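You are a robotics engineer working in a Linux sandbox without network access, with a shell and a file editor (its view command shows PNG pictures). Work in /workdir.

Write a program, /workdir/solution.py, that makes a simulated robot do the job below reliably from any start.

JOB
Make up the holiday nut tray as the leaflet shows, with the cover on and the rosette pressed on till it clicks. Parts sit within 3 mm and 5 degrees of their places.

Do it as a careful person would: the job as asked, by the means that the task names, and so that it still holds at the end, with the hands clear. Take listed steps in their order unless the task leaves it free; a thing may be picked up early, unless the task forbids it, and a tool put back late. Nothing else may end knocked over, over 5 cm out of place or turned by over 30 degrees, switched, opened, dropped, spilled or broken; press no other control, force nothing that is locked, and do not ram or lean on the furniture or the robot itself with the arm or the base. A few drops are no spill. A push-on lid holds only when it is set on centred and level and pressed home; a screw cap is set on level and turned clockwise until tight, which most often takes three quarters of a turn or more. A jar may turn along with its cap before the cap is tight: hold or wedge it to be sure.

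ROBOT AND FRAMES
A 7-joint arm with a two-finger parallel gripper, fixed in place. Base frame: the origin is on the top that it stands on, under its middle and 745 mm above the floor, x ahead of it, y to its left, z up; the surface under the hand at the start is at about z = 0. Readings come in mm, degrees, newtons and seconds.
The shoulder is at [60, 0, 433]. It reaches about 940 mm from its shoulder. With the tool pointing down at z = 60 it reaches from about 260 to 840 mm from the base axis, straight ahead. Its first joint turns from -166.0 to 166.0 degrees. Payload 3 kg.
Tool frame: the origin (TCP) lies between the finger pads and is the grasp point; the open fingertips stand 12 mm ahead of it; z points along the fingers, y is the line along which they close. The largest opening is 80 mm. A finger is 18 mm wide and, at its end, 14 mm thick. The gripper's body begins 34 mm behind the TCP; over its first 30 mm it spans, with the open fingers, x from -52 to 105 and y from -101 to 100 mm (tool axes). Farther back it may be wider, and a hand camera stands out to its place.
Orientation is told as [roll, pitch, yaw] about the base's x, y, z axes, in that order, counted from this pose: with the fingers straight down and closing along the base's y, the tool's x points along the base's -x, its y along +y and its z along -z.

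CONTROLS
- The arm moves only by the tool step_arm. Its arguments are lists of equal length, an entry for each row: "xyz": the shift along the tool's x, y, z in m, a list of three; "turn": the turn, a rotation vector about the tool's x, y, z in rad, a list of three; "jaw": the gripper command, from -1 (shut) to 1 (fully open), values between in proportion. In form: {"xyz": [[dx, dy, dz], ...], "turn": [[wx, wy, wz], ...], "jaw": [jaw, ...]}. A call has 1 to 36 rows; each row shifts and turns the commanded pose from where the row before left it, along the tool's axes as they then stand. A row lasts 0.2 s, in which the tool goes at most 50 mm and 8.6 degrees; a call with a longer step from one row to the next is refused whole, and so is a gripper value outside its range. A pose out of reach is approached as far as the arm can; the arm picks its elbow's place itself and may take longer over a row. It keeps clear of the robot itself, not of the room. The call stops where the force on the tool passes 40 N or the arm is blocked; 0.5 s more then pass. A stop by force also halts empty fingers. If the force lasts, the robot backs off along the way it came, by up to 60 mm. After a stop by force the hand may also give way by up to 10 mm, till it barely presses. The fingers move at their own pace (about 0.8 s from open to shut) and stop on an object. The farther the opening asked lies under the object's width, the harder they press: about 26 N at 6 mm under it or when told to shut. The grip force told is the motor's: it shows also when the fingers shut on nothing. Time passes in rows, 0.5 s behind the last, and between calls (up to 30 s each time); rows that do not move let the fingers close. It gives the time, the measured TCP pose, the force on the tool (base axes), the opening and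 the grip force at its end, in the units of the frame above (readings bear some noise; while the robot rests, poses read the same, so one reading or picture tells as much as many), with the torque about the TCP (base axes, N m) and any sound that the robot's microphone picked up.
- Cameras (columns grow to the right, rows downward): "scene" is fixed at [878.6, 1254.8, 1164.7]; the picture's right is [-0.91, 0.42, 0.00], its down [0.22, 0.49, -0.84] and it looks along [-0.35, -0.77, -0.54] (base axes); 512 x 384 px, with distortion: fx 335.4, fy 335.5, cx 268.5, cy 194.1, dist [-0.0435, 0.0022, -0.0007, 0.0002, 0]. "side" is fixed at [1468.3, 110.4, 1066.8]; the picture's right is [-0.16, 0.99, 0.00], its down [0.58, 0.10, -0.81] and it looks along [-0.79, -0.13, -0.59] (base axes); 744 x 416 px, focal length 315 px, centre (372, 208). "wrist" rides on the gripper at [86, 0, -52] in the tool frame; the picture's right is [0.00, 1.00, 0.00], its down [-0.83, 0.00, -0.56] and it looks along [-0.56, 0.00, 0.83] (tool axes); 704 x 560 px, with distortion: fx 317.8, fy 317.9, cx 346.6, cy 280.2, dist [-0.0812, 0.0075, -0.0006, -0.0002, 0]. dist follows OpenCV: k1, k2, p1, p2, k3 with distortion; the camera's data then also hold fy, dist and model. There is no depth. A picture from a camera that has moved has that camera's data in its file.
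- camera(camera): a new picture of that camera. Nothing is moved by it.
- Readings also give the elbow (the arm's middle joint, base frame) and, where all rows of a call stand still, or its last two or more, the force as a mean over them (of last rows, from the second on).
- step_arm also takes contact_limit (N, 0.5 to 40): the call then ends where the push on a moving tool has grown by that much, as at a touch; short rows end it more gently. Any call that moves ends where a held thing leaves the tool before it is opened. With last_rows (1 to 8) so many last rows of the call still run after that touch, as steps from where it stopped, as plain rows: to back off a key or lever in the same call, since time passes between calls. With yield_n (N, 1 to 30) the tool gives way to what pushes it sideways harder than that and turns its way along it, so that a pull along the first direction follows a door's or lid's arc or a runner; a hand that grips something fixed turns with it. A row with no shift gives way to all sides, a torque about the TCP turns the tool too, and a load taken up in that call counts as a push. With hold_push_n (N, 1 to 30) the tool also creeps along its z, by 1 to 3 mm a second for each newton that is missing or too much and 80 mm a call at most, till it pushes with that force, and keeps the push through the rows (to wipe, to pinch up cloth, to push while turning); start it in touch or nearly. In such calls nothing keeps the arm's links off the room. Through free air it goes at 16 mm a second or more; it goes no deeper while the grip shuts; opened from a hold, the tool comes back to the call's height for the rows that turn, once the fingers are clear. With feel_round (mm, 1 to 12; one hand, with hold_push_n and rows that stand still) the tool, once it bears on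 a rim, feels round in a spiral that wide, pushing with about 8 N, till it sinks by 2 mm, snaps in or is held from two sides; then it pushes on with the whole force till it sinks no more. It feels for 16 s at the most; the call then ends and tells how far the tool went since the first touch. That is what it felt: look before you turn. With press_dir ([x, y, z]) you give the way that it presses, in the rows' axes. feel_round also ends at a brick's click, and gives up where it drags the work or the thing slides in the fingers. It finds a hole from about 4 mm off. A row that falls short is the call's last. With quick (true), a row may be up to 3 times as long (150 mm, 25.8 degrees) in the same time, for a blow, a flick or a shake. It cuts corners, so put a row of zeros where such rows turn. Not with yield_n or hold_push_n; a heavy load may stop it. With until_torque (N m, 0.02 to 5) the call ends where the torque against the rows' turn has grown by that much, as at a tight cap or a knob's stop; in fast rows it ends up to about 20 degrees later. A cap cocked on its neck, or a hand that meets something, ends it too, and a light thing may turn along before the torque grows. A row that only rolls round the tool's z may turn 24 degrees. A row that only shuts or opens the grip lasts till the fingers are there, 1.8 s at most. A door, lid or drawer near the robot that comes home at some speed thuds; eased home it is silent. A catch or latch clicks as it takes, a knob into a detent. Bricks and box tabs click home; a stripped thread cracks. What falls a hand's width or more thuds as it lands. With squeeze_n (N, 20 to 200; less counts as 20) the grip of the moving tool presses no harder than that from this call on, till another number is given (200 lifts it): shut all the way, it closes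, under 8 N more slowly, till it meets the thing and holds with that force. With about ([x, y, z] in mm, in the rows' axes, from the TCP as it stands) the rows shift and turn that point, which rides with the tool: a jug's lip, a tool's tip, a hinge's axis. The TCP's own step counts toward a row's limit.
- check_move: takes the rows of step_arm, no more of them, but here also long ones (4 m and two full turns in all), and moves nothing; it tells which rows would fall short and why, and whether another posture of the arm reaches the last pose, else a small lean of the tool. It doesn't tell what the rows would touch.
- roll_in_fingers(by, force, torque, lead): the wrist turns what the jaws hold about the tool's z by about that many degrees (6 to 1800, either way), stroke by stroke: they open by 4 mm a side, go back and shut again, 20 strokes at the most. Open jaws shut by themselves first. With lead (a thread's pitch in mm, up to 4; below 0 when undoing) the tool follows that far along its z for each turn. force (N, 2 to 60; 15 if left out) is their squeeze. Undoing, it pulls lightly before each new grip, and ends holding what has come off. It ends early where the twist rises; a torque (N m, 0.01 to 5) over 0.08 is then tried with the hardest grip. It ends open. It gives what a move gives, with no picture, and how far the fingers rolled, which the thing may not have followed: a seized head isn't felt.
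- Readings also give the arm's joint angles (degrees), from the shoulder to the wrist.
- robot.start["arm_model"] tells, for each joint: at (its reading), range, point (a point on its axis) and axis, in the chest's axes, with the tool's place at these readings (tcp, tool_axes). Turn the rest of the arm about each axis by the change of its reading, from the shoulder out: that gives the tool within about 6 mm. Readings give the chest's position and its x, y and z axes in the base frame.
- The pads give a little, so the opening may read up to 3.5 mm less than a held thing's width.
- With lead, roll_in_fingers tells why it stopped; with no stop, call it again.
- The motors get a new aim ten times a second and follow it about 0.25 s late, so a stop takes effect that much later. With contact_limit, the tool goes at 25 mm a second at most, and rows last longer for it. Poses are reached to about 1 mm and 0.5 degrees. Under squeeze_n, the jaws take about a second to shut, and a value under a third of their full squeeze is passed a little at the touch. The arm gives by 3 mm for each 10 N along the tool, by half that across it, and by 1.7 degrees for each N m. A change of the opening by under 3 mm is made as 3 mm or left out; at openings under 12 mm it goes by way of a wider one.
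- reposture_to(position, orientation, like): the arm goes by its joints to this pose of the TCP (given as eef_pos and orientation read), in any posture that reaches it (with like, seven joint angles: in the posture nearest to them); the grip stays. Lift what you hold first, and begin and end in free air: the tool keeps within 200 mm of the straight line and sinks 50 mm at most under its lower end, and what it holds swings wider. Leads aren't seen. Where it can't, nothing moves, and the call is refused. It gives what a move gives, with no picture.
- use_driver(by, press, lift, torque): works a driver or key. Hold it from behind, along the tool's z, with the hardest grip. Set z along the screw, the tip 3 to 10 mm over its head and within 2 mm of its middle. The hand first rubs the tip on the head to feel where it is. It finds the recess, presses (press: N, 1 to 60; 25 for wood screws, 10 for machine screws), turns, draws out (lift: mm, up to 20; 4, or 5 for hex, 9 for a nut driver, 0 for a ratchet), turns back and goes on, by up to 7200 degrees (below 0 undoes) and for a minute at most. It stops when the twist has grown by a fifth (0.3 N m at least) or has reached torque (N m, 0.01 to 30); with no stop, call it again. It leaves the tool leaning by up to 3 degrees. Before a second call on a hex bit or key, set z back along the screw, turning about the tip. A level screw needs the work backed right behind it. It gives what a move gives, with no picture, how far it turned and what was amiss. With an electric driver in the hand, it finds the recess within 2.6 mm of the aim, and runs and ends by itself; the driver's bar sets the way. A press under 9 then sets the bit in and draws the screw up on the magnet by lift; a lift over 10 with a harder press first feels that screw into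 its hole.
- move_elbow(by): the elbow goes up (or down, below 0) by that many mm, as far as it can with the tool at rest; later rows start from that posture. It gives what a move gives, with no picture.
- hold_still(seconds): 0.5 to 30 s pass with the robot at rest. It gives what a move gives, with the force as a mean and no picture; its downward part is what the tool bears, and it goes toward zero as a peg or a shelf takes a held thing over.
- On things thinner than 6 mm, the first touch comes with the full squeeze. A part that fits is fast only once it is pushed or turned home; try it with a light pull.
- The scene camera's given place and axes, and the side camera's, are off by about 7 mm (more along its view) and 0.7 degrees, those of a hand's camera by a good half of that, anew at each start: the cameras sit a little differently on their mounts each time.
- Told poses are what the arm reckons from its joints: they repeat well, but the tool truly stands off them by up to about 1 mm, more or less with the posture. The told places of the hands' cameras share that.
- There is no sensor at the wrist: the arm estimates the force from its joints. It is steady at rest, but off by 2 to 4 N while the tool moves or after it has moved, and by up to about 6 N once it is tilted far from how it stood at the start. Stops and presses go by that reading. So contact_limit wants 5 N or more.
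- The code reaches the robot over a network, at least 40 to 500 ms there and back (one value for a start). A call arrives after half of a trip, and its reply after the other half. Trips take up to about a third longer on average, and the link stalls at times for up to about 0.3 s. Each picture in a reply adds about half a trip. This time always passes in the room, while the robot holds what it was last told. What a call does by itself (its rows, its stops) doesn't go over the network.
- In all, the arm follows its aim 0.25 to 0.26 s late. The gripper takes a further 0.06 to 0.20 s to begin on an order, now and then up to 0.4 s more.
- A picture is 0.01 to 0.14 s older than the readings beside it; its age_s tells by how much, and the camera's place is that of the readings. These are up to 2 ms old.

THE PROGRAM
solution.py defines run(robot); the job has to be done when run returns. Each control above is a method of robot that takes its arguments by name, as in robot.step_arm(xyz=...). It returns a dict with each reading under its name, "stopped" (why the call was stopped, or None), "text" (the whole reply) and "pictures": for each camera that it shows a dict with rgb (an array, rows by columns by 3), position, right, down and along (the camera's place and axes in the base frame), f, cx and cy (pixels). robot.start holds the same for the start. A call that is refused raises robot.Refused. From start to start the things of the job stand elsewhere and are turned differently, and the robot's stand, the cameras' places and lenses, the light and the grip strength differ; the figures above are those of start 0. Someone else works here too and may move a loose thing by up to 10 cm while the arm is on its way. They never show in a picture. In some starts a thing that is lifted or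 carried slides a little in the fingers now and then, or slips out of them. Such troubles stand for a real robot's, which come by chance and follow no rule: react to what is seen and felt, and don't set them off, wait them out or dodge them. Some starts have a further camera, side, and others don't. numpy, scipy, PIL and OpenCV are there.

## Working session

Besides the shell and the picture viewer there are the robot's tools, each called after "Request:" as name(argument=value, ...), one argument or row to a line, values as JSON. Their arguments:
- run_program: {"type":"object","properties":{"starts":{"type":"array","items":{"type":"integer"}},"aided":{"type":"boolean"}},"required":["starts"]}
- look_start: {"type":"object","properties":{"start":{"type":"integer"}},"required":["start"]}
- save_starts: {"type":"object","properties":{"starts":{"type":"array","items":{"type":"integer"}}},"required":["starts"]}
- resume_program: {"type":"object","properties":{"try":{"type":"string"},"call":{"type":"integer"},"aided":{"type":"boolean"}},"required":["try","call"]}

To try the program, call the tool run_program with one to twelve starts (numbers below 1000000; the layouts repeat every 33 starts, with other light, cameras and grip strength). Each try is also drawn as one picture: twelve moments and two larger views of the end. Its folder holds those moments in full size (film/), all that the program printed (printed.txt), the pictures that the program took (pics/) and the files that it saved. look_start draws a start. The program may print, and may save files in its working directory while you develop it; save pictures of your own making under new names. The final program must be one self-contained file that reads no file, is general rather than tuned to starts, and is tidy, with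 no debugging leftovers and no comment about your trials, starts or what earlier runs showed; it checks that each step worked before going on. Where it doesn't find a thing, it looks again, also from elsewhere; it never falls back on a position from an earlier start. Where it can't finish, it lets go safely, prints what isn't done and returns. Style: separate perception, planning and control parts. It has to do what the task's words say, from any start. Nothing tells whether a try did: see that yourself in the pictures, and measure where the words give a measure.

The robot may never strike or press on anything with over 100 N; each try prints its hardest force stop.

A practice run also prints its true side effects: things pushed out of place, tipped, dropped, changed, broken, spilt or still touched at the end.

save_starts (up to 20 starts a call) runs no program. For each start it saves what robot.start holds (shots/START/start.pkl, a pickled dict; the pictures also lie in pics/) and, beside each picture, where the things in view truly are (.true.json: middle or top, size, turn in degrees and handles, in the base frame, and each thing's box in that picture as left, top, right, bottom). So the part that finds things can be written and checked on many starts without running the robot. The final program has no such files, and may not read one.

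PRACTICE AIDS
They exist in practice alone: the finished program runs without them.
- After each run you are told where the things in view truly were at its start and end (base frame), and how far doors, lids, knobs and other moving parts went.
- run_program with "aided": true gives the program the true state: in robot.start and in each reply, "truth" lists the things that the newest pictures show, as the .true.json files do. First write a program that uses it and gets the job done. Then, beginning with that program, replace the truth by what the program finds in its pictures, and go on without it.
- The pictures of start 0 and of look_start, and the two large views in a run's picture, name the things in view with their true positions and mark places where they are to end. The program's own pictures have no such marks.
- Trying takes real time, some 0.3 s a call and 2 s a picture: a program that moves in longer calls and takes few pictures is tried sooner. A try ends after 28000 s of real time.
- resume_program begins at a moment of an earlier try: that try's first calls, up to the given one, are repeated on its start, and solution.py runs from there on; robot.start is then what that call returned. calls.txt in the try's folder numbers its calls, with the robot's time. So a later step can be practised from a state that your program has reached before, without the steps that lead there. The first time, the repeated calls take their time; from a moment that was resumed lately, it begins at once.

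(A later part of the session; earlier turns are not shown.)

```bash
cd /workdir; cat src/00_head.py src/10_vision.py
```

```text
"""Makes up the holiday nut tray as its leaflet shows.

The file has five parts: the parts' shapes, perception (wrist camera), planning,
control, and the job's steps. Lengths are in mm and angles in degrees. A pose is
a 4x4 matrix; a part's own frame has its origin in the middle of its foot and z up.
"""
import functools
import itertools

import cv2
import numpy as np
from scipy import ndimage
from scipy.spatial.transform import Rotation

# =============================================================================
# The parts and the robot
# =============================================================================

# The leaflet's three rows of cups, which run along the long dividers.
CUP_ROWS = (("red", "blue", "green"), ("white", "purple", "white"), ("green", "blue", "red"))

TRAY_SLAB = (111.0, 100.5)          # half sizes of the marble slab
TRAY_OUTSIDE = (104.7, 94.1)        # and of the wooden frame on it
TRAY_INSIDE = (95.8, 85.3)
TRAY_FLOOR, TRAY_TOP = 14.0, 36.0
CELL = (64.0, 57.0)

DIVIDER_LENGTH = {"long": 198.2, "short": 177.5}
DIVIDER_HEIGHT, DIVIDER_THICKNESS = 22.0, 3.0
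BOARD_TOP = 8.0

CUP_RADIUS, CUP_HEIGHT, CUP_MOUTH = 23.7, 38.0, 20.3
CUP_PROFILE = ((19.4, 0), (21.8, 11), (23.2, 22), (CUP_RADIUS, CUP_HEIGHT))    # radius, height
COVER_HALF, COVER_HEIGHT = (108.3, 97.8), 44.3
KNOB_RADIUS, KNOB_TOP, PEG_RADIUS, PEG_TOP = 8.7, 60.0, 3.5, 67.0
ROSETTE_RADIUS, ROSETTE_HEIGHT = 21.0, 22.0
ROSETTE_PROFILE = ((9, 0), (20.8, 10.5), (19.4, 13.5), (10.8, 20), (4, ROSETTE_HEIGHT))
LEAFLET_SIZE, LEAFLET_LEAN = (420.0, 305.0), 30.0

SHOULDER = np.array([60.0, 0.0, 433.0])
BASE_PLATE = ((-215.0, 148.0), (-132.0, 132.0), (69.0, 101.0))
FULL_OPENING = 80.0
FINGERTIP = 12.0                    # how far the fingertips stand ahead of the TCP
UP = np.array([0.0, 0.0, 1.0])
HAND_DOWN = np.diag([-1.0, 1.0, -1.0, 1.0])


class Part:
    """A thing of the job: its kind, its variety (colour or length) and its pose."""

    def __init__(self, kind, variety, pose):
        self.kind, self.variety, self.pose = kind, variety, pose
        self.placed = False

    def __str__(self):
        return f"{self.variety} {self.kind}".strip()

    @property
    def height(self):
        return {"tray": TRAY_TOP, "divider": DIVIDER_HEIGHT, "cup": CUP_HEIGHT,
                "cover": PEG_TOP, "rosette": ROSETTE_HEIGHT}[self.kind]

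    @property
    def middle(self):
        return moved(self.pose, [0, 0, self.height / 2])


def shift(x=0.0, y=0.0, z=0.0):
    pose = np.eye(4)
    pose[:3, 3] = x, y, z
    return pose


def turn(x=0.0, y=0.0, z=0.0):
    """The turn given by a rotation vector in degrees."""
    pose = np.eye(4)
    pose[:3, :3] = cv2.Rodrigues(np.radians([x, y, z]).astype(float))[0]
    return pose


def inverse(pose):
    back = np.eye(4)
    back[:3, :3] = pose[:3, :3].T
    back[:3, 3] = -pose[:3, :3].T @ pose[:3, 3]
    return back


def moved(pose, points):
    return np.asarray(points, float) @ pose[:3, :3].T + pose[:3, 3]


def turn_vector(pose):
    return Rotation.from_matrix(pose[:3, :3]).as_rotvec(degrees=True)


def heading(vector):
    return np.degrees(np.arctan2(vector[1], vector[0]))


def tilt(pose):
    return np.degrees(np.arccos(np.clip(pose[2, 2], -1, 1)))


def wrapped(angle, low=-180.0):
    return (angle - low) % 360.0 + low


def length(vector):
    return np.linalg.norm(vector, axis=-1)


def unit(vector):
    return vector / np.maximum(length(vector), 1e-9)[..., None]


def tool_pose(position, yaw, pitch=0.0, roll=0.0):
    """A positive pitch swings the fingers toward the camera's side and raises the camera."""
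    return shift(*position) @ turn(z=yaw) @ turn(y=pitch) @ turn(x=roll) @ HAND_DOWN


def tool_angles(pose):
    """Yaw, pitch and roll of a tool pose."""
    return Rotation.from_matrix((pose @ HAND_DOWN)[:3, :3]).as_euler("ZYX", degrees=True)


def blend(start, goal, share):
    """The pose that lies this share of the straight way from start to goal."""
    pose = start @ turn(*(share * turn_vector(inverse(start) @ goal)))
    pose[:3, 3] = start[:3, 3] + share * (goal[:3, 3] - start[:3, 3])
    return pose


def ring(radius, z, count):
    angle = np.arange(count) * 2 * np.pi / count
    return np.c_[radius * np.cos(angle), radius * np.sin(angle), np.full(count, float(z))]


def segment(start, end, spacing):
    start, end = np.asarray(start, float), np.asarray(end, float)
    return np.linspace(start, end, max(2, int(length(end - start) / spacing) + 1))


def corners(half, z):
    return [(half[0], half[1], z), (-half[0], half[1], z), (-half[0], -half[1], z),
            (half[0], -half[1], z)]


def rectangle(half, z, spacing):
    loop = corners(half, z)
    return np.vstack([segment(loop[i - 1], loop[i], spacing) for i in range(4)])


def box_corners(boxes):
    return np.array([corner for box in boxes for corner in itertools.product(*box)])


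def hand_boxes(opening):
    """The gripper as boxes (x, y, z ranges in the tool frame), the fingers first."""
    gap = opening / 2
    boxes = []
    for near, far, x, z in ((0, 14, 9, (-8, FINGERTIP)), (3, 21, 10, (-20, -8)),
                            (8, 27, 11, (-34, -20))):
        boxes += [((-x, x), (gap + near, gap + far), z), ((-x, x), (-gap - far, -gap - near), z)]
    boxes += [((-22, 22), (-101, 101), (-50, -34)), ((-32, 32), (-101, 101), (-105, -50)),
              ((-52, -22), (-18, 18), (-90, -43)), ((68, 117), (-23, 23), (-90, -38)),
              ((30, 90), (-10, 10), (-120, -65)), ((-52, 52), (-52, 52), (-290, -105))]
    return np.array(boxes, float)
# =============================================================================
# Perception: pictures, colours and fitting a shape's edges to them
# =============================================================================

MARGIN = 48                         # pixels added round a picture when its lens is straightened


def ramp(values, low, high):
    return np.clip((values - low) / (high - low), 0, 1).astype(np.float32)


def told_pose(picture):
    """The camera's pose as the robot reckons it."""
    axes = np.transpose([picture["right"], picture["down"], picture["along"]])
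    pose = shift(*picture["position"])
    pose[:3, :3] = Rotation.from_matrix(axes).as_matrix()
    return pose


def colour_cast(rgb):
    """The camera's tint, from the bright and nearly grey pixels of a picture."""
    pixels = np.log(cv2.resize(rgb, None, fx=0.2, fy=0.2, interpolation=cv2.INTER_AREA) + 6.0)
    pixels = pixels.reshape(-1, 3)
    tint = pixels - pixels[:, [1]]
    usable = (pixels[:, 1] > np.log(70)) & (pixels.max(axis=1) < np.log(245))
    cast = np.array([0.02, 0.0, -0.04])
    for width in (0.14, 0.10, 0.07, 0.05):
        grey = usable & (length(tint - cast) < width)
        if grey.any():
            cast = np.median(tint[grey], axis=0)
    return cast


class Camera:
    """The wrist camera's lens, tint and seat on the hand."""

    def __init__(self, picture, tool):
        self.seat = inverse(tool) @ told_pose(picture)
        self.correction = np.eye(4)             # its true pose in the frame of its told pose
        self.calibrated = False
        self.cast = colour_cast(picture["rgb"])
        height, width = picture["rgb"].shape[:2]
        self.focal = float(picture["f"])
        self.centre = np.array([picture["cx"], picture["cy"]]) + MARGIN
        lens = np.array([[picture["f"], 0, picture["cx"]],
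                         [0, picture.get("fy", picture["f"]), picture["cy"]], [0, 0, 1]])
        straight = np.array([[self.focal, 0, self.centre[0]],
                             [0, self.focal, self.centre[1]], [0, 0, 1]])
        self.size = (width + 2 * MARGIN, height + 2 * MARGIN)
        self.source = cv2.initUndistortRectifyMap(lens, np.array(picture.get("dist", [0.0] * 5)),
                                                  None, straight, self.size, cv2.CV_32FC1)
        x, y = self.source
        self.covered = (x > 1) & (x < width - 2) & (y > 1) & (y < height - 2)


class View:
    """One picture of the wrist camera, freed of the lens's distortion."""

    def __init__(self, camera, picture, opening):
        self.camera, self.told, self.opening = camera, told_pose(picture), opening
        self.rgb = cv2.remap(np.ascontiguousarray(picture["rgb"]), *camera.source,
                             cv2.INTER_CUBIC, borderMode=cv2.BORDER_REPLICATE)
        self.smooth = cv2.GaussianBlur(self.rgb.astype(np.float32), (0, 0), 0.7)
        self.maps = {}

    @property
    def pose(self):
        return self.told @ self.camera.correction

    @property
    def tool(self):
        return self.told @ inverse(self.camera.seat)

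    def project(self, points):
        """The pixels of points in the base frame, and their depths."""
        local = moved(inverse(self.pose), points)
        depth = local[..., 2]
        pixels = local[..., :2] / np.maximum(depth, 5)[..., None]
        return pixels * self.camera.focal + self.camera.centre, depth

    def paint(self, mask, points, value, grow):
        """Fills the outline of these points, grown by some pixels, in a mask."""
        pixels, depth = self.project(points)
        if depth.max() > 5:
            hull = cv2.convexHull(np.round(pixels).astype(np.int32))
            cv2.fillConvexPoly(mask, hull, value)
            cv2.polylines(mask, [hull], True, value, 2 * grow + 1)

    def clear(self, covers=()):
        """The pixels that neither the hand nor these sets of points hide."""
        mask = self.camera.covered.astype(np.uint8)
        boxes = hand_boxes(self.opening)[:8]
        for box in boxes:
            self.paint(mask, moved(self.tool, box_corners([box])), 0,
                       3 if self.camera.calibrated else 26)
        for points in covers:
            self.paint(mask, points, 0, 2)
        return mask

    def colour(self, name):
        """How much each pixel looks like the named colour, from 0 to 1."""
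        if not self.maps:
            logs = np.log(np.maximum(self.smooth, 0) + 6) - self.camera.cast.astype(np.float32)
            self.maps = {"r": logs[..., 0] - logs[..., 1], "b": logs[..., 2] - logs[..., 1],
                         "light": logs.mean(axis=2)}
        if name not in self.maps:
            self.maps[name] = COLOURS[name](self.maps["r"], self.maps["b"], self.maps["light"])
        return self.maps[name]


def darker(light, size):
    """By how much each pixel is darker than the light surfaces near it."""
    small = cv2.resize(light, None, fx=0.25, fy=0.25, interpolation=cv2.INTER_AREA)
    window = np.ones((size // 4, size // 4), np.uint8)
    small = cv2.blur(cv2.morphologyEx(small, cv2.MORPH_CLOSE, window), window.shape)
    return cv2.resize(small, light.shape[::-1]) - light


# Each takes log(red / green), log(blue / green) and the log of the brightness.
COLOURS = {
    "red": lambda r, b, light: ramp(r - np.abs(b) * np.where(b < 0, 1.1, 0.8), 0.16, 0.48),
    "blue": lambda r, b, light: ramp(b - r, 0.14, 0.42) * ramp(b, 0.06, 0.2) * ramp(r, 0.14, 0.02),
    "green": lambda r, b, light: ramp(-r, 0.04, 0.24) * ramp(b, 0.1, -0.04) * ramp(b - r, -0.2, 0),
    "purple": lambda r, b, light: ramp(b, 0.1, 0.34) * ramp(r, 0.04, 0.18) * ramp(b - r, -0.25, -0.05),
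    "gold": lambda r, b, light: ramp(-b, 0.3, 0.56) * ramp(r + b, 0.0, -0.2),
    "brown": lambda r, b, light: (ramp(r - b, 0.06, 0.26) * ramp(r + 0.8 * b, -0.06, 0.04)
                                  * ramp(r, 0.62, 0.45) * ramp(darker(light, 100), 0.1, 0.45)),
    "white": lambda r, b, light: ramp(darker(light, 120), 0.75, 0.25) * ramp(np.hypot(r, b), 0.24, 0.13),
    "glass": lambda r, b, light: cv2.GaussianBlur(6 * (b - r), (0, 0), 1.0),
}


def sample(image, pixels):
    pixels = pixels.astype(np.float32)
    return cv2.remap(image, pixels[..., 0], pixels[..., 1], cv2.INTER_LINEAR)


class Edges:
    """Points along a shape's edges. One shows where just one of its two faces is in sight."""

    def __init__(self, groups):
        self.point, self.along, self.outward, self.face, self.other_face = (
            np.concatenate(column) for column in zip(*groups))


def edge(start, end, face, other_face, spacing, outward=None):
    count = max(1, round(length(end - start) / spacing))
    points = start + ((np.arange(count) + 0.5) / count)[:, None] * (end - start)
    outward = face + other_face if outward is None else outward
    return (points, *(np.tile(vector, (count, 1))
                      for vector in (unit(end - start), outward, face, other_face)))


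def swept(loops, spacing, hollow=False):
    """The edges of a solid given by anticlockwise loops of corners, from its foot up.

    The loops of a hollow solid go on over its top and down its inside.
    """
    loops = np.array(loops, float)
    above, ahead = np.roll(loops, -1, axis=0), np.roll(loops, -1, axis=1)
    faces = unit(np.cross(ahead - loops, above - loops))
    below = np.roll(faces, 1, axis=0)
    if not hollow:
        faces[-1], below[0] = UP, -UP
    groups = []
    for level, corner in np.ndindex(loops.shape[:2]):
        here = level, corner
        groups.append(edge(loops[here], ahead[here], faces[here], below[here], spacing))
        if not hollow and level < len(loops) - 1:
            groups.append(edge(loops[here], above[here], faces[here],
                               faces[level, corner - 1], spacing))
    return groups


def lathed(profile, spacing, count=40):
    return swept([ring(radius, z, count) for radius, z in profile], spacing)


def mouth(radius, z, count=40):
    """The edge of an opening in a top face."""
    loop = ring(radius, z, count)
    return [edge(loop[i - 1], loop[i], UP, 0 * UP, 100, -loop[i] * [1, 1, 0]) for i in range(count)]


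def line_loop(loop, spacing):
    """A line that shows from all sides."""
    loop = np.array(loop, float)
    groups = []
    for start, end in zip(np.roll(loop, 1, axis=0), loop):
        outward = np.cross(unit(end - start), UP)
        groups.append(edge(start, end, UP, -UP, spacing, outward + UP / 7))
    return groups


class Matches:
    """Where a picture shows the edges of a posed shape, across each edge in pixels."""

    def __init__(self, view, clear, edges, pose, colour, reach):
        sight = moved(inverse(pose), view.pose[:3, 3]) - edges.point
        shows = ((sight * edges.face).sum(axis=1) > 0) != ((sight * edges.other_face).sum(axis=1) > 0)
        points = moved(pose, edges.point[shows])
        pixels, depth = view.project(points)
        along = view.project(points + edges.along[shows] @ pose[:3, :3].T)[0] - pixels
        outward = view.project(points + unit(edges.outward[shows]) @ pose[:3, :3].T)[0] - pixels
        normal = unit(along[:, ::-1] * [1, -1])
        normal *= np.sign((normal * outward).sum(axis=1))[:, None]
        seen = (depth > 20) & (length(along) * depth > 0.25 * view.camera.focal)
        if seen.any():
            probes = pixels[:, None] + np.array([-3, 3])[:, None] * normal[:, None]
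            seen &= sample(clear, probes).min(axis=1) > 0
        self.share = seen.sum() / max(1, shows.sum())
        self.points, self.pixels, self.normal = points[seen], pixels[seen], normal[seen]
        self.offset = self.strength = np.zeros(seen.sum())
        self.gradient = np.zeros((seen.sum(), 3))
        if seen.any():
            self.gradient = np.stack([((view.project(self.points + 0.1 * axis)[0] - self.pixels)
                                       * self.normal).sum(axis=1) / 0.1 for axis in np.eye(3)], 1)
            scale = view.camera.focal / depth[seen].mean()
            self.search(view, clear, colour, max(2.5, reach * scale), scale)

    def search(self, view, clear, colour, reach, scale):
        """Finds where the colour ends, then the steepest change of the picture next to that.

        With no colour any change counts; "rim" stands for a thin gold line behind glass.
        """
        steps = np.arange(-np.ceil(reach) - 4, np.ceil(reach) + 4.1, 0.5)
        lines = self.pixels[:, None] + steps[:, None] * self.normal[:, None]
        rgb = sample(view.smooth, lines)
        sharp = length(ndimage.gaussian_filter1d(rgb, 1.5, axis=1, order=1))
        if colour is None:
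            mark = 18 * sharp / (length(rgb) + 30)
        elif colour == "rim":
            width = max(2.5, 1.8 * scale)
            tint = sample(view.colour("glass"), lines)
            sharp = ndimage.gaussian_filter1d(tint, width, axis=1, order=2, truncate=6) * width ** 2
            mark = 2.5 * (sharp - width * np.abs(ndimage.gaussian_filter1d(tint, width, axis=1, order=1)))
        else:
            mark = -7 * ndimage.gaussian_filter1d(sample(view.colour(colour), lines), 2, axis=1, order=1)
        mark[:, :8] = mark[:, -8:] = 0
        mark *= ndimage.minimum_filter1d(sample(clear, lines), 7, axis=1)
        best = (np.tanh(1.5 * mark) * np.exp(-0.5 * (steps / reach) ** 2)).argmax(axis=1)
        rows = np.arange(len(best))
        self.strength = ramp(mark[rows, best], 0.08, 0.3)
        best = np.clip(best, 4, len(steps) - 5)
        best += sharp[rows[:, None], best[:, None] + np.arange(-3, 4)].argmax(axis=1) - 3
        before, peak, after = (sharp[rows, best + i] for i in (-1, 0, 1))
        bend = np.minimum(before - 2 * peak + after, -1e-6)
        self.offset = steps[best] + 0.5 * np.clip(0.5 * (before - after) / bend, -1, 1)

    def slopes(self, frame):
        """How the edges move in the picture for each mm and degree that they move in a frame."""
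        gradient = self.gradient @ frame[:3, :3]
        return np.hstack([gradient, np.radians(np.cross(moved(inverse(frame), self.points), gradient))])

    def hits(self):
        """For each edge point, how clearly the picture has an edge right there."""
        slack = 1.2 + 0.35 * length(self.gradient)
        return self.strength * (np.abs(self.offset) < slack)


def motion(step):
    return shift(*step[:3]) @ turn(*step[3:])


def motion_of(pose):
    return np.r_[pose[:3, 3], turn_vector(pose)]


def robust_step(slopes, offsets, strength, prior, spread):
    """The step that explains most of the offsets, and how closely it is known."""
    step = np.zeros(len(spread))
    scale = max(0.7, np.sqrt(np.average(offsets ** 2, weights=strength + 1e-6)))
    for shrink in (1.5, 1, 0.7, 0.5, 0.35, 0.35):
        misses = (offsets - slopes @ step) / max(0.7, scale * shrink)
        weights = 0.5 * strength / (1 + misses ** 2) ** 2
        normal = slopes.T @ (slopes * weights[:, None]) + np.diag(1 / spread ** 2)
        step = np.linalg.solve(normal, slopes.T @ (weights * offsets) + prior / spread ** 2)
    return step, np.sqrt(np.diag(np.linalg.inv(normal)))


class Fit:
    """A shape's pose fitted to pictures, with how much of it they show and bear out.

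    The shape is a list of (edges, colour inside them). The spread tells by how many mm
    and degrees, along and about its own axes, the pose may be off the given one.
    """

    def __init__(self, shape, pose, sights, spread, reaches=(6, 3, 1.5, 0.5), pivot=0.0):
        anchor = pose @ shift(z=pivot)
        self.pose, self.doubt = pose, np.array(spread, float)
        for reach in reaches:
            frame = self.pose @ shift(z=pivot)
            found = self.match(shape, sights, reach)
            if not any(len(m.points) for m in found):
                break
            step, self.doubt = robust_step(
                np.vstack([m.slopes(frame) for m in found]), np.concatenate([m.offset for m in found]),
                np.concatenate([m.strength for m in found]), motion_of(inverse(frame) @ anchor),
                np.array(spread, float))
            self.pose = frame @ motion(step) @ shift(z=-pivot)
        self.found = self.match(shape, sights, 0.5)
        hits = [np.concatenate([m.hits() for m in self.found[i::len(shape)]] + [[]])
                for i in range(len(shape))]
        self.scores = [h.sum() / (len(h) + 2) for h in hits]
        self.quality = np.mean([score for score, h in zip(self.scores, hits) if len(h) > 3] or 0)
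        self.shown = sum(m.share for m in self.found) / len(shape)

    def match(self, shape, sights, reach):
        return [Matches(view, clear, edges, self.pose, colour, reach)
                for view, clear in sights for edges, colour in shape]
```

```bash
cd /workdir; cat src/20_detect.py
```

```text
# =============================================================================
# Perception: how the parts look, and finding them
# =============================================================================

FRAME_TOP = 34.0                    # the top of the tray's wooden frame
FRAME = Edges(swept([corners(TRAY_OUTSIDE, TRAY_FLOOR), corners(TRAY_OUTSIDE, FRAME_TOP),
                     corners(TRAY_INSIDE, FRAME_TOP), corners(TRAY_INSIDE, TRAY_FLOOR)], 3, True))
KNOB = Edges(lathed([(KNOB_RADIUS, COVER_HEIGHT), (KNOB_RADIUS, KNOB_TOP)], 1.5, 24))
PIVOT = {"tray": 25.0, "divider": 11.0, "cup": 30.0, "cover": 50.0, "rosette": 12.0}
GOOD_FIT = {"tray": 0.55, "divider": 0.5, "cup": 0.55, "cover": 0.55, "rosette": 0.55}


@functools.cache
def looks(kind, variety):
    """A part's edges, each set with the colour that lies inside it."""
    if kind == "tray":
        return [(FRAME, "brown")]
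    if kind == "divider":
        half = (DIVIDER_LENGTH[variety] / 2, DIVIDER_THICKNESS / 2)
        box = [corners(half, 0), corners(half, DIVIDER_HEIGHT)]
        return [(Edges(e for e in swept(box, 3) if abs(e[1][0, 0]) > 0.5), "gold"),
                *((Edges(e for e in swept(box, 0.8) if side * e[0][:, 0].mean() > 1), "gold")
                  for side in (1, -1))]
    if kind == "cup":
        return [(Edges(lathed(CUP_PROFILE, 4)), None if variety == "white" else variety),
                (Edges(mouth(CUP_MOUTH, CUP_HEIGHT)), variety)]
    if kind == "cover":
        return [(KNOB, "gold"), (Edges(line_loop(corners(COVER_HALF, 2.6), 3)), "rim"),
                (Edges(swept([corners(COVER_HALF, 0), corners(COVER_HALF, COVER_HEIGHT)], 3)), "glass")]
    return [(Edges(lathed(ROSETTE_PROFILE, 3)), "red")]


def fit_part(part, pose, sights, slack, lean=None, sink=None):
    """Fits a part that may be off this pose by slack (mm), lean (degrees) and sink (mm)."""
    round_part = part.kind in ("cup", "rosette")
    lean = {"tray": 0.05, "divider": 3, "cover": 1}.get(part.kind, 12) if lean is None else lean
    sink = (0.3 if part.kind == "tray" else 6) if sink is None else sink
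    spread = [slack, slack, sink, lean, lean, 0.01 if round_part else slack / 1.5]
    reaches = [reach for reach in (14, 10, 7, 5, 3.5) if reach <= slack] + [2.5, 1.5, 0.5]
    return Fit(looks(part.kind, part.variety), pose, sights, spread, reaches, PIVOT[part.kind])


def showing(sights, point, border=0):
    """Those of the sights that have this point in their picture."""
    chosen = []
    for view, clear in sights:
        pixel, depth = view.project(point)
        if depth > 20 and np.all((pixel > -border) & (pixel < np.add(view.camera.size, border))):
            chosen.append((view, clear))
    return chosen


class Mosaic:
    """Pictures laid over each other on a level plane, as if seen from above."""

    def __init__(self, sights, area, z, cell):
        self.origin, self.cell, self.z = np.array(area[0], float), cell, z
        x, y = np.meshgrid(*(np.arange(low, high, cell, dtype=np.float32) for low, high in zip(*area)))
        points = np.dstack([x, y, np.full_like(x, z)])
        self.layers = []
        for view, clear in sights:
            pixels, depth = view.project(points)
            steepness = (view.pose[2, 3] - z) / length(points - view.pose[:3, 3])
            weight = sample(clear, pixels) * (depth > 20) * ramp(steepness, 0.3, 0.9)
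            self.layers.append((view, pixels.astype(np.float32), weight))
        self.weight = sum(weight for _, _, weight in self.layers)

    def colour(self, name):
        total = sum(weight * sample(view.colour(name), pixels) for view, pixels, weight in self.layers)
        return (total / (self.weight + 0.02)).astype(np.float32)

    def peaks(self, name, pattern, size, yaws, least, count):
        """The level poses at which a pattern of the named colour shows best.

        The pattern gives, for points (x, y), zones with the weight that the colour has in each.
        """
        image = self.colour(name)
        steps = np.arange(-(size // self.cell), size // self.cell + 1) * self.cell
        grid = np.dstack([*np.meshgrid(steps, steps), np.zeros((len(steps),) * 2)])
        best, best_yaw = np.full(image.shape, -9, np.float32), np.zeros(image.shape)
        for yaw in yaws:
            local = moved(turn(z=-yaw), grid)
            kernel = sum(weight * zone / zone.sum() for zone, weight in pattern(local[..., 0], local[..., 1]))
            score = cv2.filter2D(image, -1, kernel.astype(np.float32), borderType=cv2.BORDER_CONSTANT)
            best_yaw[score > best] = yaw
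            best = np.maximum(best, score)
        tops = np.argwhere((best == ndimage.maximum_filter(best, int(25 / self.cell))) & (best > least))
        tops = sorted(map(tuple, tops), key=lambda top: -best[top])[:count]
        return [shift(*(self.origin + self.cell * np.array(top[::-1]))) @ turn(z=best_yaw[top])
                for top in tops]


def between(values, low, high):
    return (values >= low) & (values < high)


def frame_pattern(x, y):
    out = np.maximum(abs(x) - TRAY_OUTSIDE[0], abs(y) - TRAY_OUTSIDE[1])
    sides = [between(out, -11, 2) & side for side in (x > 85, x < -85, y > 75, y < -75)]
    return [(side, 0.25) for side in sides] + [(between(out, -45, -22), -0.8), (between(out, 12, 28), -0.5)]


def strip_pattern(x, y):
    along = abs(x) < DIVIDER_LENGTH["short"] / 2 + 4
    return [(along & (abs(y) < 3), 1), (along & between(abs(y), 17, 22), -0.5)]


def cup_pattern(x, y):
    radius = np.hypot(x, y)
    return [(between(radius, 19.5, 24.5), 1), (radius < 16, -1)]


def spot_pattern(size):
    return lambda x, y: [(np.hypot(x, y) < 0.85 * size, 1), (between(np.hypot(x, y), size + 7, size + 16), -1)]


def cover_fits(cover, spot, sights):
    """The cover round a knob seen at this spot, turned as its glass shows."""
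    knob = Fit([(KNOB, "gold")], spot, sights, [8, 8, 6, 0.1, 0.1, 0.01], (8, 5, 3, 1.5, 0.5), KNOB_TOP)
    if knob.quality < 0.5:
        return []
    outline = looks("cover", "")[1:]

    def support(yaw):
        found = [Matches(view, clear, edges, knob.pose @ turn(z=yaw), colour, 2.5)
                 for view, clear in sights for edges, colour in outline]
        return sum((m.strength * (np.abs(m.offset) < 2.5 * length(m.gradient))).sum() for m in found)

    yaw = max(range(0, 180, 3), key=support)
    return [fit_part(cover, knob.pose @ turn(z=yaw + quarter), sights, 4) for quarter in (0, 90)]


def candidates(kind, varieties, sights, area):
    """Parts of this kind that stand the right way up in the area, the surest first."""
    found = []
    if kind == "divider":
        spots = Mosaic(sights, area, 20, 3).peaks("gold", strip_pattern, 96, range(0, 180, 3), 0.3, 8)
        tries = [(variety, spot @ shift(z=BOARD_TOP)) for spot in spots for variety in varieties]
    elif kind == "cup":
        mosaic = Mosaic(sights, area, 43, 2)
        tries = [(variety, spot @ shift(z=5)) for variety in varieties
                 for spot in mosaic.peaks(variety, cup_pattern, 26, [0], 0.2, 6)]
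    elif kind == "rosette":
        spots = Mosaic(sights, area, 17, 2).peaks("red", spot_pattern(ROSETTE_RADIUS), 38, [0], 0.25, 5)
        tries = [("", spot @ shift(z=5)) for spot in spots]
    else:
        spots = Mosaic(sights, area, 62, 2).peaks("gold", spot_pattern(KNOB_RADIUS), 26, [0], 0.3, 4)
        tries = [("", spot @ shift(z=BOARD_TOP)) for spot in spots]
    for variety, pose in tries:
        part = Part(kind, variety, pose)
        near = showing(sights, part.middle, 60 if kind == "divider" else 0)
        if kind == "cover":
            fits = cover_fits(part, pose, near)
        else:
            fits = [fit_part(part, pose, near, 10 if kind == "divider" else 7)]
        for fit in fits:
            found.append((fit, Part(kind, variety, fit.pose)))
    found.sort(key=lambda pair: -pair[0].quality)
    return found


def find_tray(sights, area):
    """The tray's pose, or None. Each picture is fitted alone: the camera's seat may be off."""
    tray, best, best_support = Part("tray", "", np.eye(4)), None, 0.45
    for spot in Mosaic(sights, area, 26, 4).peaks("brown", frame_pattern, 180, range(0, 180, 4), 0.15, 3):
        for pose in (spot, spot @ turn(z=90)):
            fits = [fit_part(tray, pose, [sight], 14, sink=0.3 if sight[0].camera.calibrated else 8)
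                    for sight in showing(sights, pose[:3, 3], 80)]
            supports = [fit.shown * fit.quality ** 2 for fit in fits]
            if sum(supports) > best_support:
                best, best_support = fits[np.argmax(supports)].pose, sum(supports)
    return None if best is None else shift(*best[:2, 3]) @ turn(z=heading(best[:3, 0]))


def calibrate(camera, views, tray):
    """Finds the camera's true seat from pictures of the tray taken from several sides."""
    masks = [view.clear() for view in views]
    spread = np.r_[[6] * 3, [0.8] * 3, 20, 20, 0.01, 0.01, 0.01, 5,
                   np.tile([0.4, 0.4, 0.4, 0.06, 0.06, 0.06], len(views))]
    for reach in (12, 8, 5, 3, 2, 1, 0.5):
        found = [Matches(view, mask, FRAME, tray.pose, "brown", reach)
                 for view, mask in zip(views, masks)]
        rows = []
        for i, (view, matches) in enumerate(zip(views, found)):
            row = np.zeros((len(matches.points), len(spread)))
            row[:, :6] = row[:, 12 + 6 * i:18 + 6 * i] = -matches.slopes(view.pose)
            row[:, 6:12] = matches.slopes(tray.pose)
            rows.append(row)
        prior = np.zeros(len(spread))
        prior[:6] = motion_of(inverse(camera.correction))
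        step, doubt = robust_step(np.vstack(rows), np.concatenate([m.offset for m in found]),
                                  np.concatenate([m.strength for m in found]), prior, spread)
        camera.correction = camera.correction @ motion(step[:6])
        tray.pose = tray.pose @ motion(step[6:12])
    camera.calibrated = True
    return doubt[:3].max()


def raised_points(sights):
    """Points well above the table that two pictures agree on."""
    sift, marks, points = cv2.SIFT_create(1500), [], [np.zeros((0, 3))]
    for view, clear in sights:
        keys, codes = sift.detectAndCompute(cv2.cvtColor(view.rgb, cv2.COLOR_RGB2GRAY), clear)
        if len(keys) > 10:
            slopes = (np.array([key.pt for key in keys]) - view.camera.centre) / view.camera.focal
            rays = unit(np.c_[slopes, np.ones(len(keys))]) @ view.pose[:3, :3].T
            marks.append((view.pose[:3, 3], rays, codes))
    for (eye, rays, codes), (other_eye, other_rays, other_codes) in itertools.combinations(marks, 2):
        pairs = [(best.queryIdx, best.trainIdx) for best, second
                 in cv2.BFMatcher().knnMatch(codes, other_codes, 2) if best.distance < 0.8 * second.distance]
        if pairs:
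            a, b = rays[np.array(pairs)[:, 0]], other_rays[np.array(pairs)[:, 1]]
            cross, base = np.cross(a, b), other_eye - eye
            square = (cross ** 2).sum(axis=1) + 1e-9
            reach = (np.cross(base, b) * cross).sum(axis=1) / square
            good = (np.abs(unit(cross) @ base) < 3) & (square > 0.01) & between(reach, 80, 1000)
            points.append((eye + reach[:, None] * a)[good])
    points = np.vstack(points)
    return points[between(points[:, 2], 45, 300)]


def find_leaflet(sights):
    """The leaning sheet's pose (x along its foot, y up its face) and width, or None."""
    points = raised_points(sights)
    best, pose = np.zeros((0, 3)), None
    for yaw in np.arange(0, 360, 0.5):
        lean = turn(z=yaw) @ turn(x=90 - LEAFLET_LEAN)
        local = moved(inverse(lean), points)
        for _ in local[:1]:
            level = local[(np.abs(local[:, 2] - local[:, [2]]) < 4).sum(axis=1).argmax(), 2]
            on_sheet = local[np.abs(local[:, 2] - level) < 4]
            if len(on_sheet) > len(best):
                best, pose = on_sheet, lean
    if len(best) < 12:
        return None
    low, high = np.sort(best[:, 0])[[1, -2]]
    level = np.median(best[:, 2])
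    foot = -level * np.tan(np.radians(LEAFLET_LEAN))
    width = max(LEAFLET_SIZE[0], 2 * LEAFLET_SIZE[0] - (high - low))
    return pose @ shift((low + high) / 2, foot, level), width, len(best), len(points)
```

```bash
cd /workdir; cat src/30_planning.py src/40_control.py; cat dev/collect.py dev/env.py dev/build.py dev/data.py dev/t_det.py
```

```text
# =============================================================================
# Planning
# =============================================================================

WRIST_RANGE = (-112.0, 202.0)       # tool yaw against the arm's direction that joint 7 allows
WRIST_REACH = 717.0                 # from the shoulder to the wrist's centre
CARRY_BOTTOM = 62.0                 # a carried part's foot passes over everything in the tray


def part_boxes(part):
    """A carried part as boxes in its own frame."""
    if part.kind == "divider":
        half = DIVIDER_LENGTH[part.variety] / 2
        return np.array([((-half, half), (-1.5, 1.5), (0, DIVIDER_HEIGHT))])
    if part.kind == "cover":
        x, y = COVER_HALF
        return np.array([((-x, x), (-y, y), (0, COVER_HEIGHT))])
    radius = CUP_RADIUS if part.kind == "cup" else ROSETTE_RADIUS
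    wide, narrow = 0.92 * radius, 0.5 * radius
    return np.array([((-wide, wide), (-narrow, narrow), (0, part.height)),
                     ((-narrow, narrow), (-wide, wide), (0, part.height))])


def part_points(part):
    """Points on the surfaces of a part that the hand could touch, in the base frame."""
    if part.kind == "cup":
        points = [ring(CUP_RADIUS, 38, 24), ring(CUP_RADIUS, 24, 24), ring(21, 11, 20),
                  ring(19, 0, 20), ring(11, 38, 6), ring(9, 0, 5)]
    elif part.kind == "rosette":
        points = [ring(ROSETTE_RADIUS, 10, 20), ring(14, 18, 12), ring(4, 22, 4), ring(8, 0, 6)]
    elif part.kind == "divider":
        half = DIVIDER_LENGTH[part.variety] / 2
        points = [segment((-half, 0, z), (half, 0, z), 6) for z in (0, 11, DIVIDER_HEIGHT)]
    elif part.kind == "tray":
        points = [rectangle(TRAY_OUTSIDE, TRAY_TOP, 6), rectangle(TRAY_INSIDE, TRAY_TOP, 6),
                  rectangle(TRAY_OUTSIDE, 24, 8), rectangle(TRAY_SLAB, TRAY_FLOOR, 8)]
        points += [rectangle(np.multiply(TRAY_INSIDE, share), TRAY_FLOOR, 12)
                   for share in np.linspace(0.1, 0.9, 7)]
    else:
        points = [rectangle(COVER_HALF, z, 8) for z in (0, 22, COVER_HEIGHT)]
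        points += [rectangle(np.multiply(COVER_HALF, share), COVER_HEIGHT, 11)
                   for share in np.linspace(0.12, 0.89, 8)]
        points += [ring(KNOB_RADIUS, KNOB_TOP, 10), ring(PEG_RADIUS, PEG_TOP, 3)]
    return moved(part.pose, np.vstack(points))


def base_points():
    """Points on the robot's plate and column."""
    (x0, x1), (y0, y1), (z0, z1) = BASE_PLATE
    half, middle = np.array([x1 - x0, y1 - y0]) / 2, [(x0 + x1) / 2, 0, 0]
    points = [rectangle(half, z, 8) + middle for z in (z0, (z0 + z1) / 2, z1)]
    points += [rectangle(half - inset, z1, 12) + middle for inset in (15, 30, 45)]
    points += [ring(75, z, 36) + [SHOULDER[0], 0, 0] for z in range(10, 420, 25)]
    return np.vstack(points)


def leaflet_points(pose):
    width, height = LEAFLET_SIZE
    return moved(pose, np.vstack([segment((-width / 2, y, 0), (width / 2, y, 0), 14)
                                  for y in np.arange(0, height + 1, 15)]))


def box_distance(boxes, points):
    """Each point's signed distance from the nearest of the boxes."""
    outside = np.abs(points[:, None] - boxes.mean(axis=2)) - np.diff(boxes, axis=2)[..., 0] / 2
    return (length(np.maximum(outside, 0)) + np.minimum(outside.max(axis=2), 0)).min(axis=1)


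class Obstacles:
    """What the hand, and a part in it, have to keep clear of."""

    def __init__(self, scene, without=()):
        groups = [(base_points(), 3.0)]
        if scene.leaflet is not None:
            groups.append((leaflet_points(scene.leaflet), 10.0))
        groups += [(part_points(part), 0.0) for part in scene.parts if part not in without]
        self.points = np.vstack([points for points, _ in groups])
        self.margins = np.concatenate([np.full(len(points), m) for points, m in groups])

    def clearance(self, pose, boxes):
        """The room left round these boxes of a body at this pose, up to 30 mm."""
        local = moved(inverse(pose), self.points)
        near = np.all((local > boxes[:, :, 0].min(axis=0) - 40)
                      & (local < boxes[:, :, 1].max(axis=0) + 40), axis=1)
        if not near.any():
            return 30.0
        return min(30.0, (box_distance(boxes, local[near]) - self.margins[near]).min())

    def hand_clearance(self, pose, opening):
        boxes = hand_boxes(opening)
        over_table = moved(pose, box_corners(boxes[2:]))[:, 2].min() - BOARD_TOP
        return min(self.clearance(pose, boxes), over_table)

    def way_clearance(self, poses, opening, part=None, hold=None):
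        room = min(self.hand_clearance(pose, opening) for pose in poses)
        if part is not None:
            boxes = part_boxes(part)
            room = min([room] + [self.clearance(pose @ hold, boxes) for pose in poses])
        return room


def polar(pose):
    """A tool pose as radius, azimuth, height, yaw against the arm, pitch and roll."""
    offset = pose[:3, 3] - SHOULDER
    yaw, pitch, roll = tool_angles(pose)
    azimuth = heading(offset)
    return np.array([length(offset[:2]), azimuth, pose[2, 3],
                     wrapped(yaw - azimuth, np.mean(WRIST_RANGE) - 180), pitch, roll])


def from_polar(radius, azimuth, z, swivel, pitch=0.0, roll=0.0):
    x, y, _ = moved(turn(z=azimuth), [radius, 0, 0]) + SHOULDER
    return tool_pose((x, y, z), azimuth + swivel, pitch, roll)


def strain(pose):
    """How awkward a tool pose is for the arm: 0 at ease, infinite when out of reach."""
    axis = pose[:3, 2]
    flange = pose[:3, 3] - 207 * axis - SHOULDER
    across = flange - (flange @ axis) * axis
    stretch = np.hypot(length(across) - 88, flange @ axis)
    outward = unit(across) @ pose[:3, :3]
    swivel = wrapped(heading(-outward), np.mean(WRIST_RANGE) - 180)
    to_end = min(swivel - WRIST_RANGE[0], WRIST_RANGE[1] - swivel)
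    if stretch > WRIST_REACH or to_end < 0:
        return np.inf
    return max(0, stretch - 690) + max(0, 235 - stretch) / 3 + max(0, 25 - to_end)


def arc(start, goal, rise=0.0, widen=0.0, lag=0.0):
    """A way round the robot's base, arched up and outward, with its turn early or late."""
    a, b = polar(start), polar(goal)
    span = np.abs(b - a)
    count = int(max(length(goal[:3, 3] - start[:3, 3]) / 22, span[3:].max() / 9,
                    (abs(rise) + abs(widen)) / 12)) + 2
    poses = []
    for share in np.linspace(0, 1, count + 1):
        point = a + share * (b - a)
        arch = np.sin(np.pi * share)
        point[0] += widen * arch
        point[2] += rise * min(1.0, 2.5 * arch)
        point[3] -= lag * arch / np.pi * (b[3] - a[3])
        poses.append(from_polar(*point))
    return poses


def ways(start, goal, obstacles, opening, part=None, hold=None):
    """Ways from start to goal that touch nothing, the most direct first."""
    needed = min(6.0, obstacles.way_clearance([start, goal], opening, part, hold) - 0.5)
    shapes = itertools.product((0, 25, 60, 120, 220), (0, 40, -40, 90), (0, 1, -1))
    for rise, widen, lag in sorted(shapes, key=lambda s: s[0] + 0.6 * abs(s[1]) + 15 * abs(s[2])):
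        poses = arc(start, goal, rise, widen, lag)
        if all(obstacles.way_clearance([pose], opening, part, hold) >= needed for pose in poses):
            yield poses


def paced(poses, step, angle_step=7.5):
    """Rows along the poses, with steps of at most this size and gentle ends."""
    costs = [max(length(b[:3, 3] - a[:3, 3]) / step,
                 length(turn_vector(inverse(a) @ b)) / angle_step, 1e-6)
             for a, b in zip(poses, poses[1:])]
    along = np.r_[0, np.cumsum(costs)]
    for count in itertools.count(1):
        rows = np.arange(count)
        speeds = np.minimum(1, 0.4 * (1 + np.minimum(rows, rows[::-1])))
        if speeds.sum() >= along[-1]:
            break
    marks = np.interp(np.cumsum(speeds) / speeds.sum() * along[-1], along, np.arange(len(poses)))
    indices = np.minimum(marks.astype(int), len(poses) - 2)
    return [blend(poses[i], poses[i + 1], mark - i) for i, mark in zip(indices, marks)]


def slot_pose(variety, side):
    """Where a divider sits in the tray."""
    if variety == "long":
        return shift(0, side * CELL[1] / 2, TRAY_FLOOR)
    return shift(side * CELL[0] / 2, 0, TRAY_FLOOR) @ turn(z=90)


def cell_pose(row, column):
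    """Where a cup sits in the tray; row 0 is the leaflet's far row, column 0 its left."""
    return shift((column - 1) * CELL[0], (1 - row) * CELL[1], TRAY_FLOOR)
# =============================================================================
# Control
# =============================================================================

MAX_ROWS = 36


class Arm:
    """Moves the tool through poses and keeps track of the commanded pose."""

    def __init__(self, robot):
        self.robot, self.state = robot, robot.start
        self.aim = self.pose
        self.opening = FULL_OPENING
        self.sounds = ""

    @property
    def pose(self):
        roll, pitch, yaw = self.state["orientation"]
        return tool_pose(self.state["eef_pos"], yaw, pitch, roll)

    @property
    def gap(self):
        return self.state["finger_gap"]

    def rows(self, poses):
        steps = [inverse(a) @ b for a, b in zip([self.aim] + poses, poses)]
        return dict(xyz=[(step[:3, 3] / 1000).tolist() for step in steps],
                    turn=[np.radians(turn_vector(step)).tolist() for step in steps],
                    jaw=[2 * self.opening / FULL_OPENING - 1] * len(steps))

    def reaches(self, poses):
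        """Whether the arm can follow these poses from where it stands."""
        try:
            reply = self.robot.check_move(**self.rows(poses))
        except self.robot.Refused:
            return False
        return "fall short" not in reply["text"]

    def follow(self, poses, **options):
        """Runs one row for each pose. True if the tool got to the last one unstopped."""
        self.sounds = ""
        for first in range(0, len(poses), MAX_ROWS):
            chunk = poses[first:first + MAX_ROWS]
            self.state = self.robot.step_arm(**self.rows(chunk), **options)
            self.sounds += str(self.state.get("heard") or "")
            miss = inverse(chunk[-1]) @ self.pose
            if self.state["stopped"] or length(miss[:3, 3]) > 5 or length(turn_vector(miss)) > 3:
                self.aim = self.pose
                return False
            self.aim = blend(chunk[-1], self.pose, 0.15)
        return True

    def straight(self, goal, step=40.0, **options):
        return self.follow(paced([self.aim, goal], step), **options)

    def set_opening(self, opening):
        self.opening = float(np.clip(opening, 0, FULL_OPENING))
        self.follow([self.aim])

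    def trim(self, goal):
        """Brings the measured pose as close to the goal as the joints resolve."""
        for _ in range(3):
            miss = inverse(self.pose) @ goal
            if length(miss[:3, 3]) < 0.55 and length(turn_vector(miss)) < 0.3:
                return
            if not self.straight(self.aim @ miss):
                return
import pickle
CAMERA_MOUNT = shift(86, 0, -52.5) @ np.array([[0,-.8281,-.5605,0],[1,0,0,0],[0,-.5605,.8281,0],[0,0,0,1.]])
def view_pose(target, distance, yaw, pitch, above=6.0):
    pose = tool_pose((0,0,0), yaw, pitch)
    spot = moved(pose @ CAMERA_MOUNT @ turn(x=above), [0,0,distance])
    return shift(*(np.asarray(target)-spot)) @ pose
class Sc: pass
COL={'hazelnut':'red','chickpea':'blue','pistachio':'green','raisin':'white','turkish':'purple'}
def truth_parts(T):
    parts=[]
    for t in T:
        n=t['name']; k=n.split()[-1]
        if k not in ('tray','divider','cup','cover','rosette'): continue
        v=COL[n.split()[0]] if k=='cup' else n.split()[0] if k=='divider' else ''
        p=Part(k,v,np.eye(4)); c=t['centre']; p.pose=shift(c[0],c[1],c[2]-p.height/2)@turn(z=t['yaw']); p.tilt=t['tilt']; parts.append(p)
    return parts
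def run(robot):
    arm=Arm(robot); sc=Sc(); log=[]
    seen={(t['name'],tuple(t['centre'])):t for t in robot.start['truth']}
    def shot(tag):
        r=robot.camera(camera='wrist'); p=r['pictures']['wrist']
        for t in r.get('truth',[]): seen[(t['name'],tuple(t['centre']))]=t
        log.append(dict(tag=tag,pic={k:v for k,v in p.items() if k!='rgb'},pose=arm.pose,gap=arm.gap,truth=r.get('truth'),q=arm.state['joint angles']))
    def update():
        sc.parts=truth_parts(seen.values())
        L=[p for p in sc.parts if p.variety=='long']; S=[p for p in sc.parts if p.variety=='short']
        o=np.mean([p.middle for p in L],0); v=L[0].pose[:3,0]; u=np.array([v[1],-v[0],0]); o[2]=0
        sc.leaflet=shift(*(o+200*u+160*v))@turn(z=heading(u))@turn(x=60)
    def travel(goal):
        if strain(goal)==np.inf: return False
        ob=Obstacles(sc)
        if ob.hand_clearance(goal,arm.opening)<12: return False
        for poses in itertools.islice(ways(arm.aim,goal,ob,arm.opening),2):
            k=len(poses)//30+1
            if arm.reaches(poses[::-k][::-1]):
                ok=arm.follow(paced(poses,45)+[goal])
                if not ok: print('short',arm.state['stopped'])
                return True
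        return False
    update()
    for i,az in enumerate(range(75,-101,-25)):
        g=from_polar(390,az,400,0,12) if i%2==0 else from_polar(570,az,400,0,8)
        if travel(g): shot('survey')
    update()
    get=lambda k,v=None:[p for p in sc.parts if p.kind==k and v in(None,p.variety)]
    az=lambda p:heading(p.middle-SHOULDER)
    tr=get('tray')[0]
    for sw,pt in((-70,15),(15,5),(100,20),(185,10)):
        if travel(view_pose(tr.middle,290,az(tr)+sw,pt)): shot('tray')
    def pre(p,tag,z,off,yaws,pitches=(0,20,35),op=80):
        arm.opening=op
        for pt in pitches:
            for y in yaws:
                g=tool_pose(moved(p.pose,[0,0,z]),y,pt)
                if strain(g)<np.inf and travel(g@shift(z=-off)): shot(tag); return
    for v in('long','short'):
        d=get('divider',v)[0]; y=heading(d.pose[:3,0]); pre(d,'div',22,110,[y+180,y],op=24)
    cups=sorted(get('cup'),key=lambda c:-c.tilt-10*(c.variety in('white','purple'))-length(c.middle)/300)[:5]
    for c in cups: pre(c,'cup',37,85,[az(c)+180,az(c)+150,az(c)])
    c=get('cover')[0]; y=heading(c.pose[:3,0])
    arm.opening=80
    for sw in(170,100):
        if travel(view_pose(c.middle,290,az(c)+sw,15)): shot('coverfar')
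    pre(c,'cover',58,85,sorted([y+k*90 for k in range(4)],key=lambda a:abs(wrapped(a-az(c)-150))),op=44)
    pickle.dump(dict(log=log,truth=list(seen.values()),leaflet=sc.leaflet),open('log.pkl','wb'))
    r=get('rosette')[0]
    pre(r,'ros',13,85,[az(r)+170,az(r)+140])
    pre(r,'ros',13,110,[az(r)+90,az(r)+110,az(r)+60],pitches=(0,-15))
    pickle.dump(dict(log=log,truth=list(seen.values()),leaflet=sc.leaflet),open('log.pkl','wb'))
    print(len(log))
import sys,glob,time,os; sys.path.insert(0,'/workdir/dev')
import data, pickle
for _f in sorted(glob.glob('/workdir/src/*.py')): exec(compile(open(_f).read(),_f,'exec'))
np.set_printoptions(precision=2,suppress=True,linewidth=170)
COL={'hazelnut':'red','chickpea':'blue','pistachio':'green','raisin':'white','turkish':'purple'}
def truth_parts(T):
    parts=[]
    for t in T:
        n=t['name']; k=n.split()[-1]
        if k not in ('tray','divider','cup','cover','rosette'): continue
        v=COL[n.split()[0]] if k=='cup' else n.split()[0] if k=='divider' else ''
        p=Part(k,v,np.eye(4)); c=t['centre']; p.pose=shift(c[0],c[1],c[2]-p.height/2)@turn(z=t['yaw']); p.tilt=t['tilt']; parts.append(p)
    return parts
def load_start(s,cal=True):
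    d=data.load(s); st=pickle.load(open(f'/workdir/shots/{s}/start.pkl','rb'))
    r,p,y=st['orientation']
    cam=Camera(st['pictures']['wrist'],tool_pose(st['eef_pos'],y,p,r))
    views=[]
    for l in d['log']:
        v=View(cam,l['pic'],l['gap']); v.tag=l['tag']; v.file=l['file']; views.append(v)
    if cal and os.path.exists('/workdir/dev/cal.pkl'):
        cam.correction=pickle.load(open('/workdir/dev/cal.pkl','rb'))[s]; cam.calibrated=True
    return cam,views,truth_parts(d['truth'])
def grid(ims,cols,out,sc=1):
    ims=[cv2.resize(i,None,fx=sc,fy=sc,interpolation=cv2.INTER_AREA if sc<1 else cv2.INTER_CUBIC) for i in ims]
    ims=[np.dstack([i]*3) if i.ndim==2 else i for i in ims]
    h=max(i.shape[0] for i in ims); w=max(i.shape[1] for i in ims)
    ims=[cv2.copyMakeBorder(i,0,h-i.shape[0],0,w-i.shape[1],0) for i in ims]
    while len(ims)%cols: ims.append(ims[0]*0)
    cv2.imwrite(out,np.vstack([np.hstack(ims[i:i+cols]) for i in range(0,len(ims),cols)])[...,::-1])
def overlay(view,found,zoom=3,size=None,gain=1.0,text=''):
    P=np.vstack([m.pixels for m in found]); c=(P.min(0)+P.max(0))/2
    size=size or int((P.max(0)-P.min(0)).max()+24)
    if zoom>20: zoom=zoom/size
    o=c-size/2
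    M=np.array([[zoom,0,-o[0]*zoom],[0,zoom,-o[1]*zoom]])
    im=cv2.warpAffine(np.clip(view.rgb*gain,0,255).astype(np.uint8),M,(int(size*zoom),)*2,flags=cv2.INTER_CUBIC)
    for m in found:
        for p,h in zip(m.pixels,m.hits()):
            cv2.circle(im,tuple(np.round((p-o)*zoom*16).astype(int)),20,(0,255,255) if h>0.5 else (255,0,255),-1,cv2.LINE_AA,4)
    cv2.putText(im,text,(3,13),0,0.45,(255,255,255),1)
    return im
"""python3 dev/build.py [extra files...]: concatenates src/*.py (or the named files) into solution.py"""
import sys,glob
files=sys.argv[1:] or sorted(glob.glob('src/*.py'))
open('solution.py','w').write('\n\n'.join(open(f).read() for f in files))
print(files, len(open('solution.py').read().splitlines()),'lines')
import pickle,glob,cv2,numpy as np
RUNS={int(d.split('start')[1]):d for d in sorted(glob.glob('/workdir/runs/00[78]_start*')) if glob.glob(d+'/log.pkl')}
def load(s):
    d=pickle.load(open(RUNS[s]+'/log.pkl','rb'))
    fs=sorted(glob.glob(RUNS[s]+'/pics/*_wrist.png'))[1:]
    for l,f in zip(d['log'],fs):
        l['file']=f; l['pic']['rgb']=cv2.imread(f)[...,::-1].copy()
    return d
def files(s,tag):
    d=pickle.load(open(RUNS[s]+'/log.pkl','rb')); fs=sorted(glob.glob(RUNS[s]+'/pics/*_wrist.png'))[1:]
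    return [f for l,f in zip(d['log'],fs) if l['tag']==tag]
from env import *
AREA=((-250,-750),(1050,750))
for s in ([int(a) for a in sys.argv[1:]] or sorted(data.RUNS)):
    cam,V,T=load_start(s,False); A=V; V=[v for v in V if v.tag=='survey']; t=time.time()
    sights=[(v,v.clear()) for v in V]
    def show(found,kind):
        out=[]
        for f,p in found:
            if f.quality<0.4: continue
            c=[q for q in T if q.kind==kind and q.variety==p.variety]; d=min(length(q.middle-p.middle) for q in c)
            out.append('%s%s%.2f/%.1f'%('' if d<6 else '!',p.variety[:1],f.quality,f.shown)+('(%.0f)'%d if 2.5<d<6 else ''))
        print('  ',kind,' '.join(out))
    tray=Part('tray','',find_tray(sights,AREA)); t0=[q for q in T if q.kind=='tray'][0]; e0=motion_of(inverse(t0.pose)@tray.pose)[[0,1,5]]
    L0=find_leaflet(sights)
    d=calibrate(cam,[v for v,_ in showing(sights,tray.middle,60)]+[v for v in A if v.tag=='tray'],tray)
    print(s,'doubt %.1f'%d,motion_of(inverse(pickle.load(open('dev/cal.pkl','rb'))[s])@cam.correction)[:3],'tray',e0,motion_of(inverse(t0.pose)@tray.pose)[[0,1,5]])
    sights=[(v,v.clear()) for v in V]
    for kind,vs in (('divider',['long','short']),('cup',list(COL.values())),('rosette',['']),('cover',[''])):
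        show(candidates(kind,vs,sights,AREA),kind)
    t1=time.time(); L=find_leaflet(sights)
    D=[p for p in T if p.variety=='long']; o=np.mean([p.middle for p in D],0); v=D[0].pose[:3,0]; u=np.array([v[1],-v[0],0])
    if L: print('   leaflet u %.0f v %.0f z %.0f yaw %.1f w %.0f'%((L[0][:3,3]-o)@u,(L[0][:3,3]-o)@v,L[0][2,3],wrapped(heading(L[0][:3,0])-heading(u)),L[1]),L[2:],'t %.1f %.1f'%(t1-t,time.time()-t1))
    P=moved(inverse(L[0]),raised_points(sights)); P=P[abs(P[:,2])<15]; print('     lean',np.degrees(np.polyfit(P[:,1],P[:,2],1)[0]).round(1),'uncal',motion_of(inverse(L[0])@L0[0])[[0,2,4]] if L0 else None)
```

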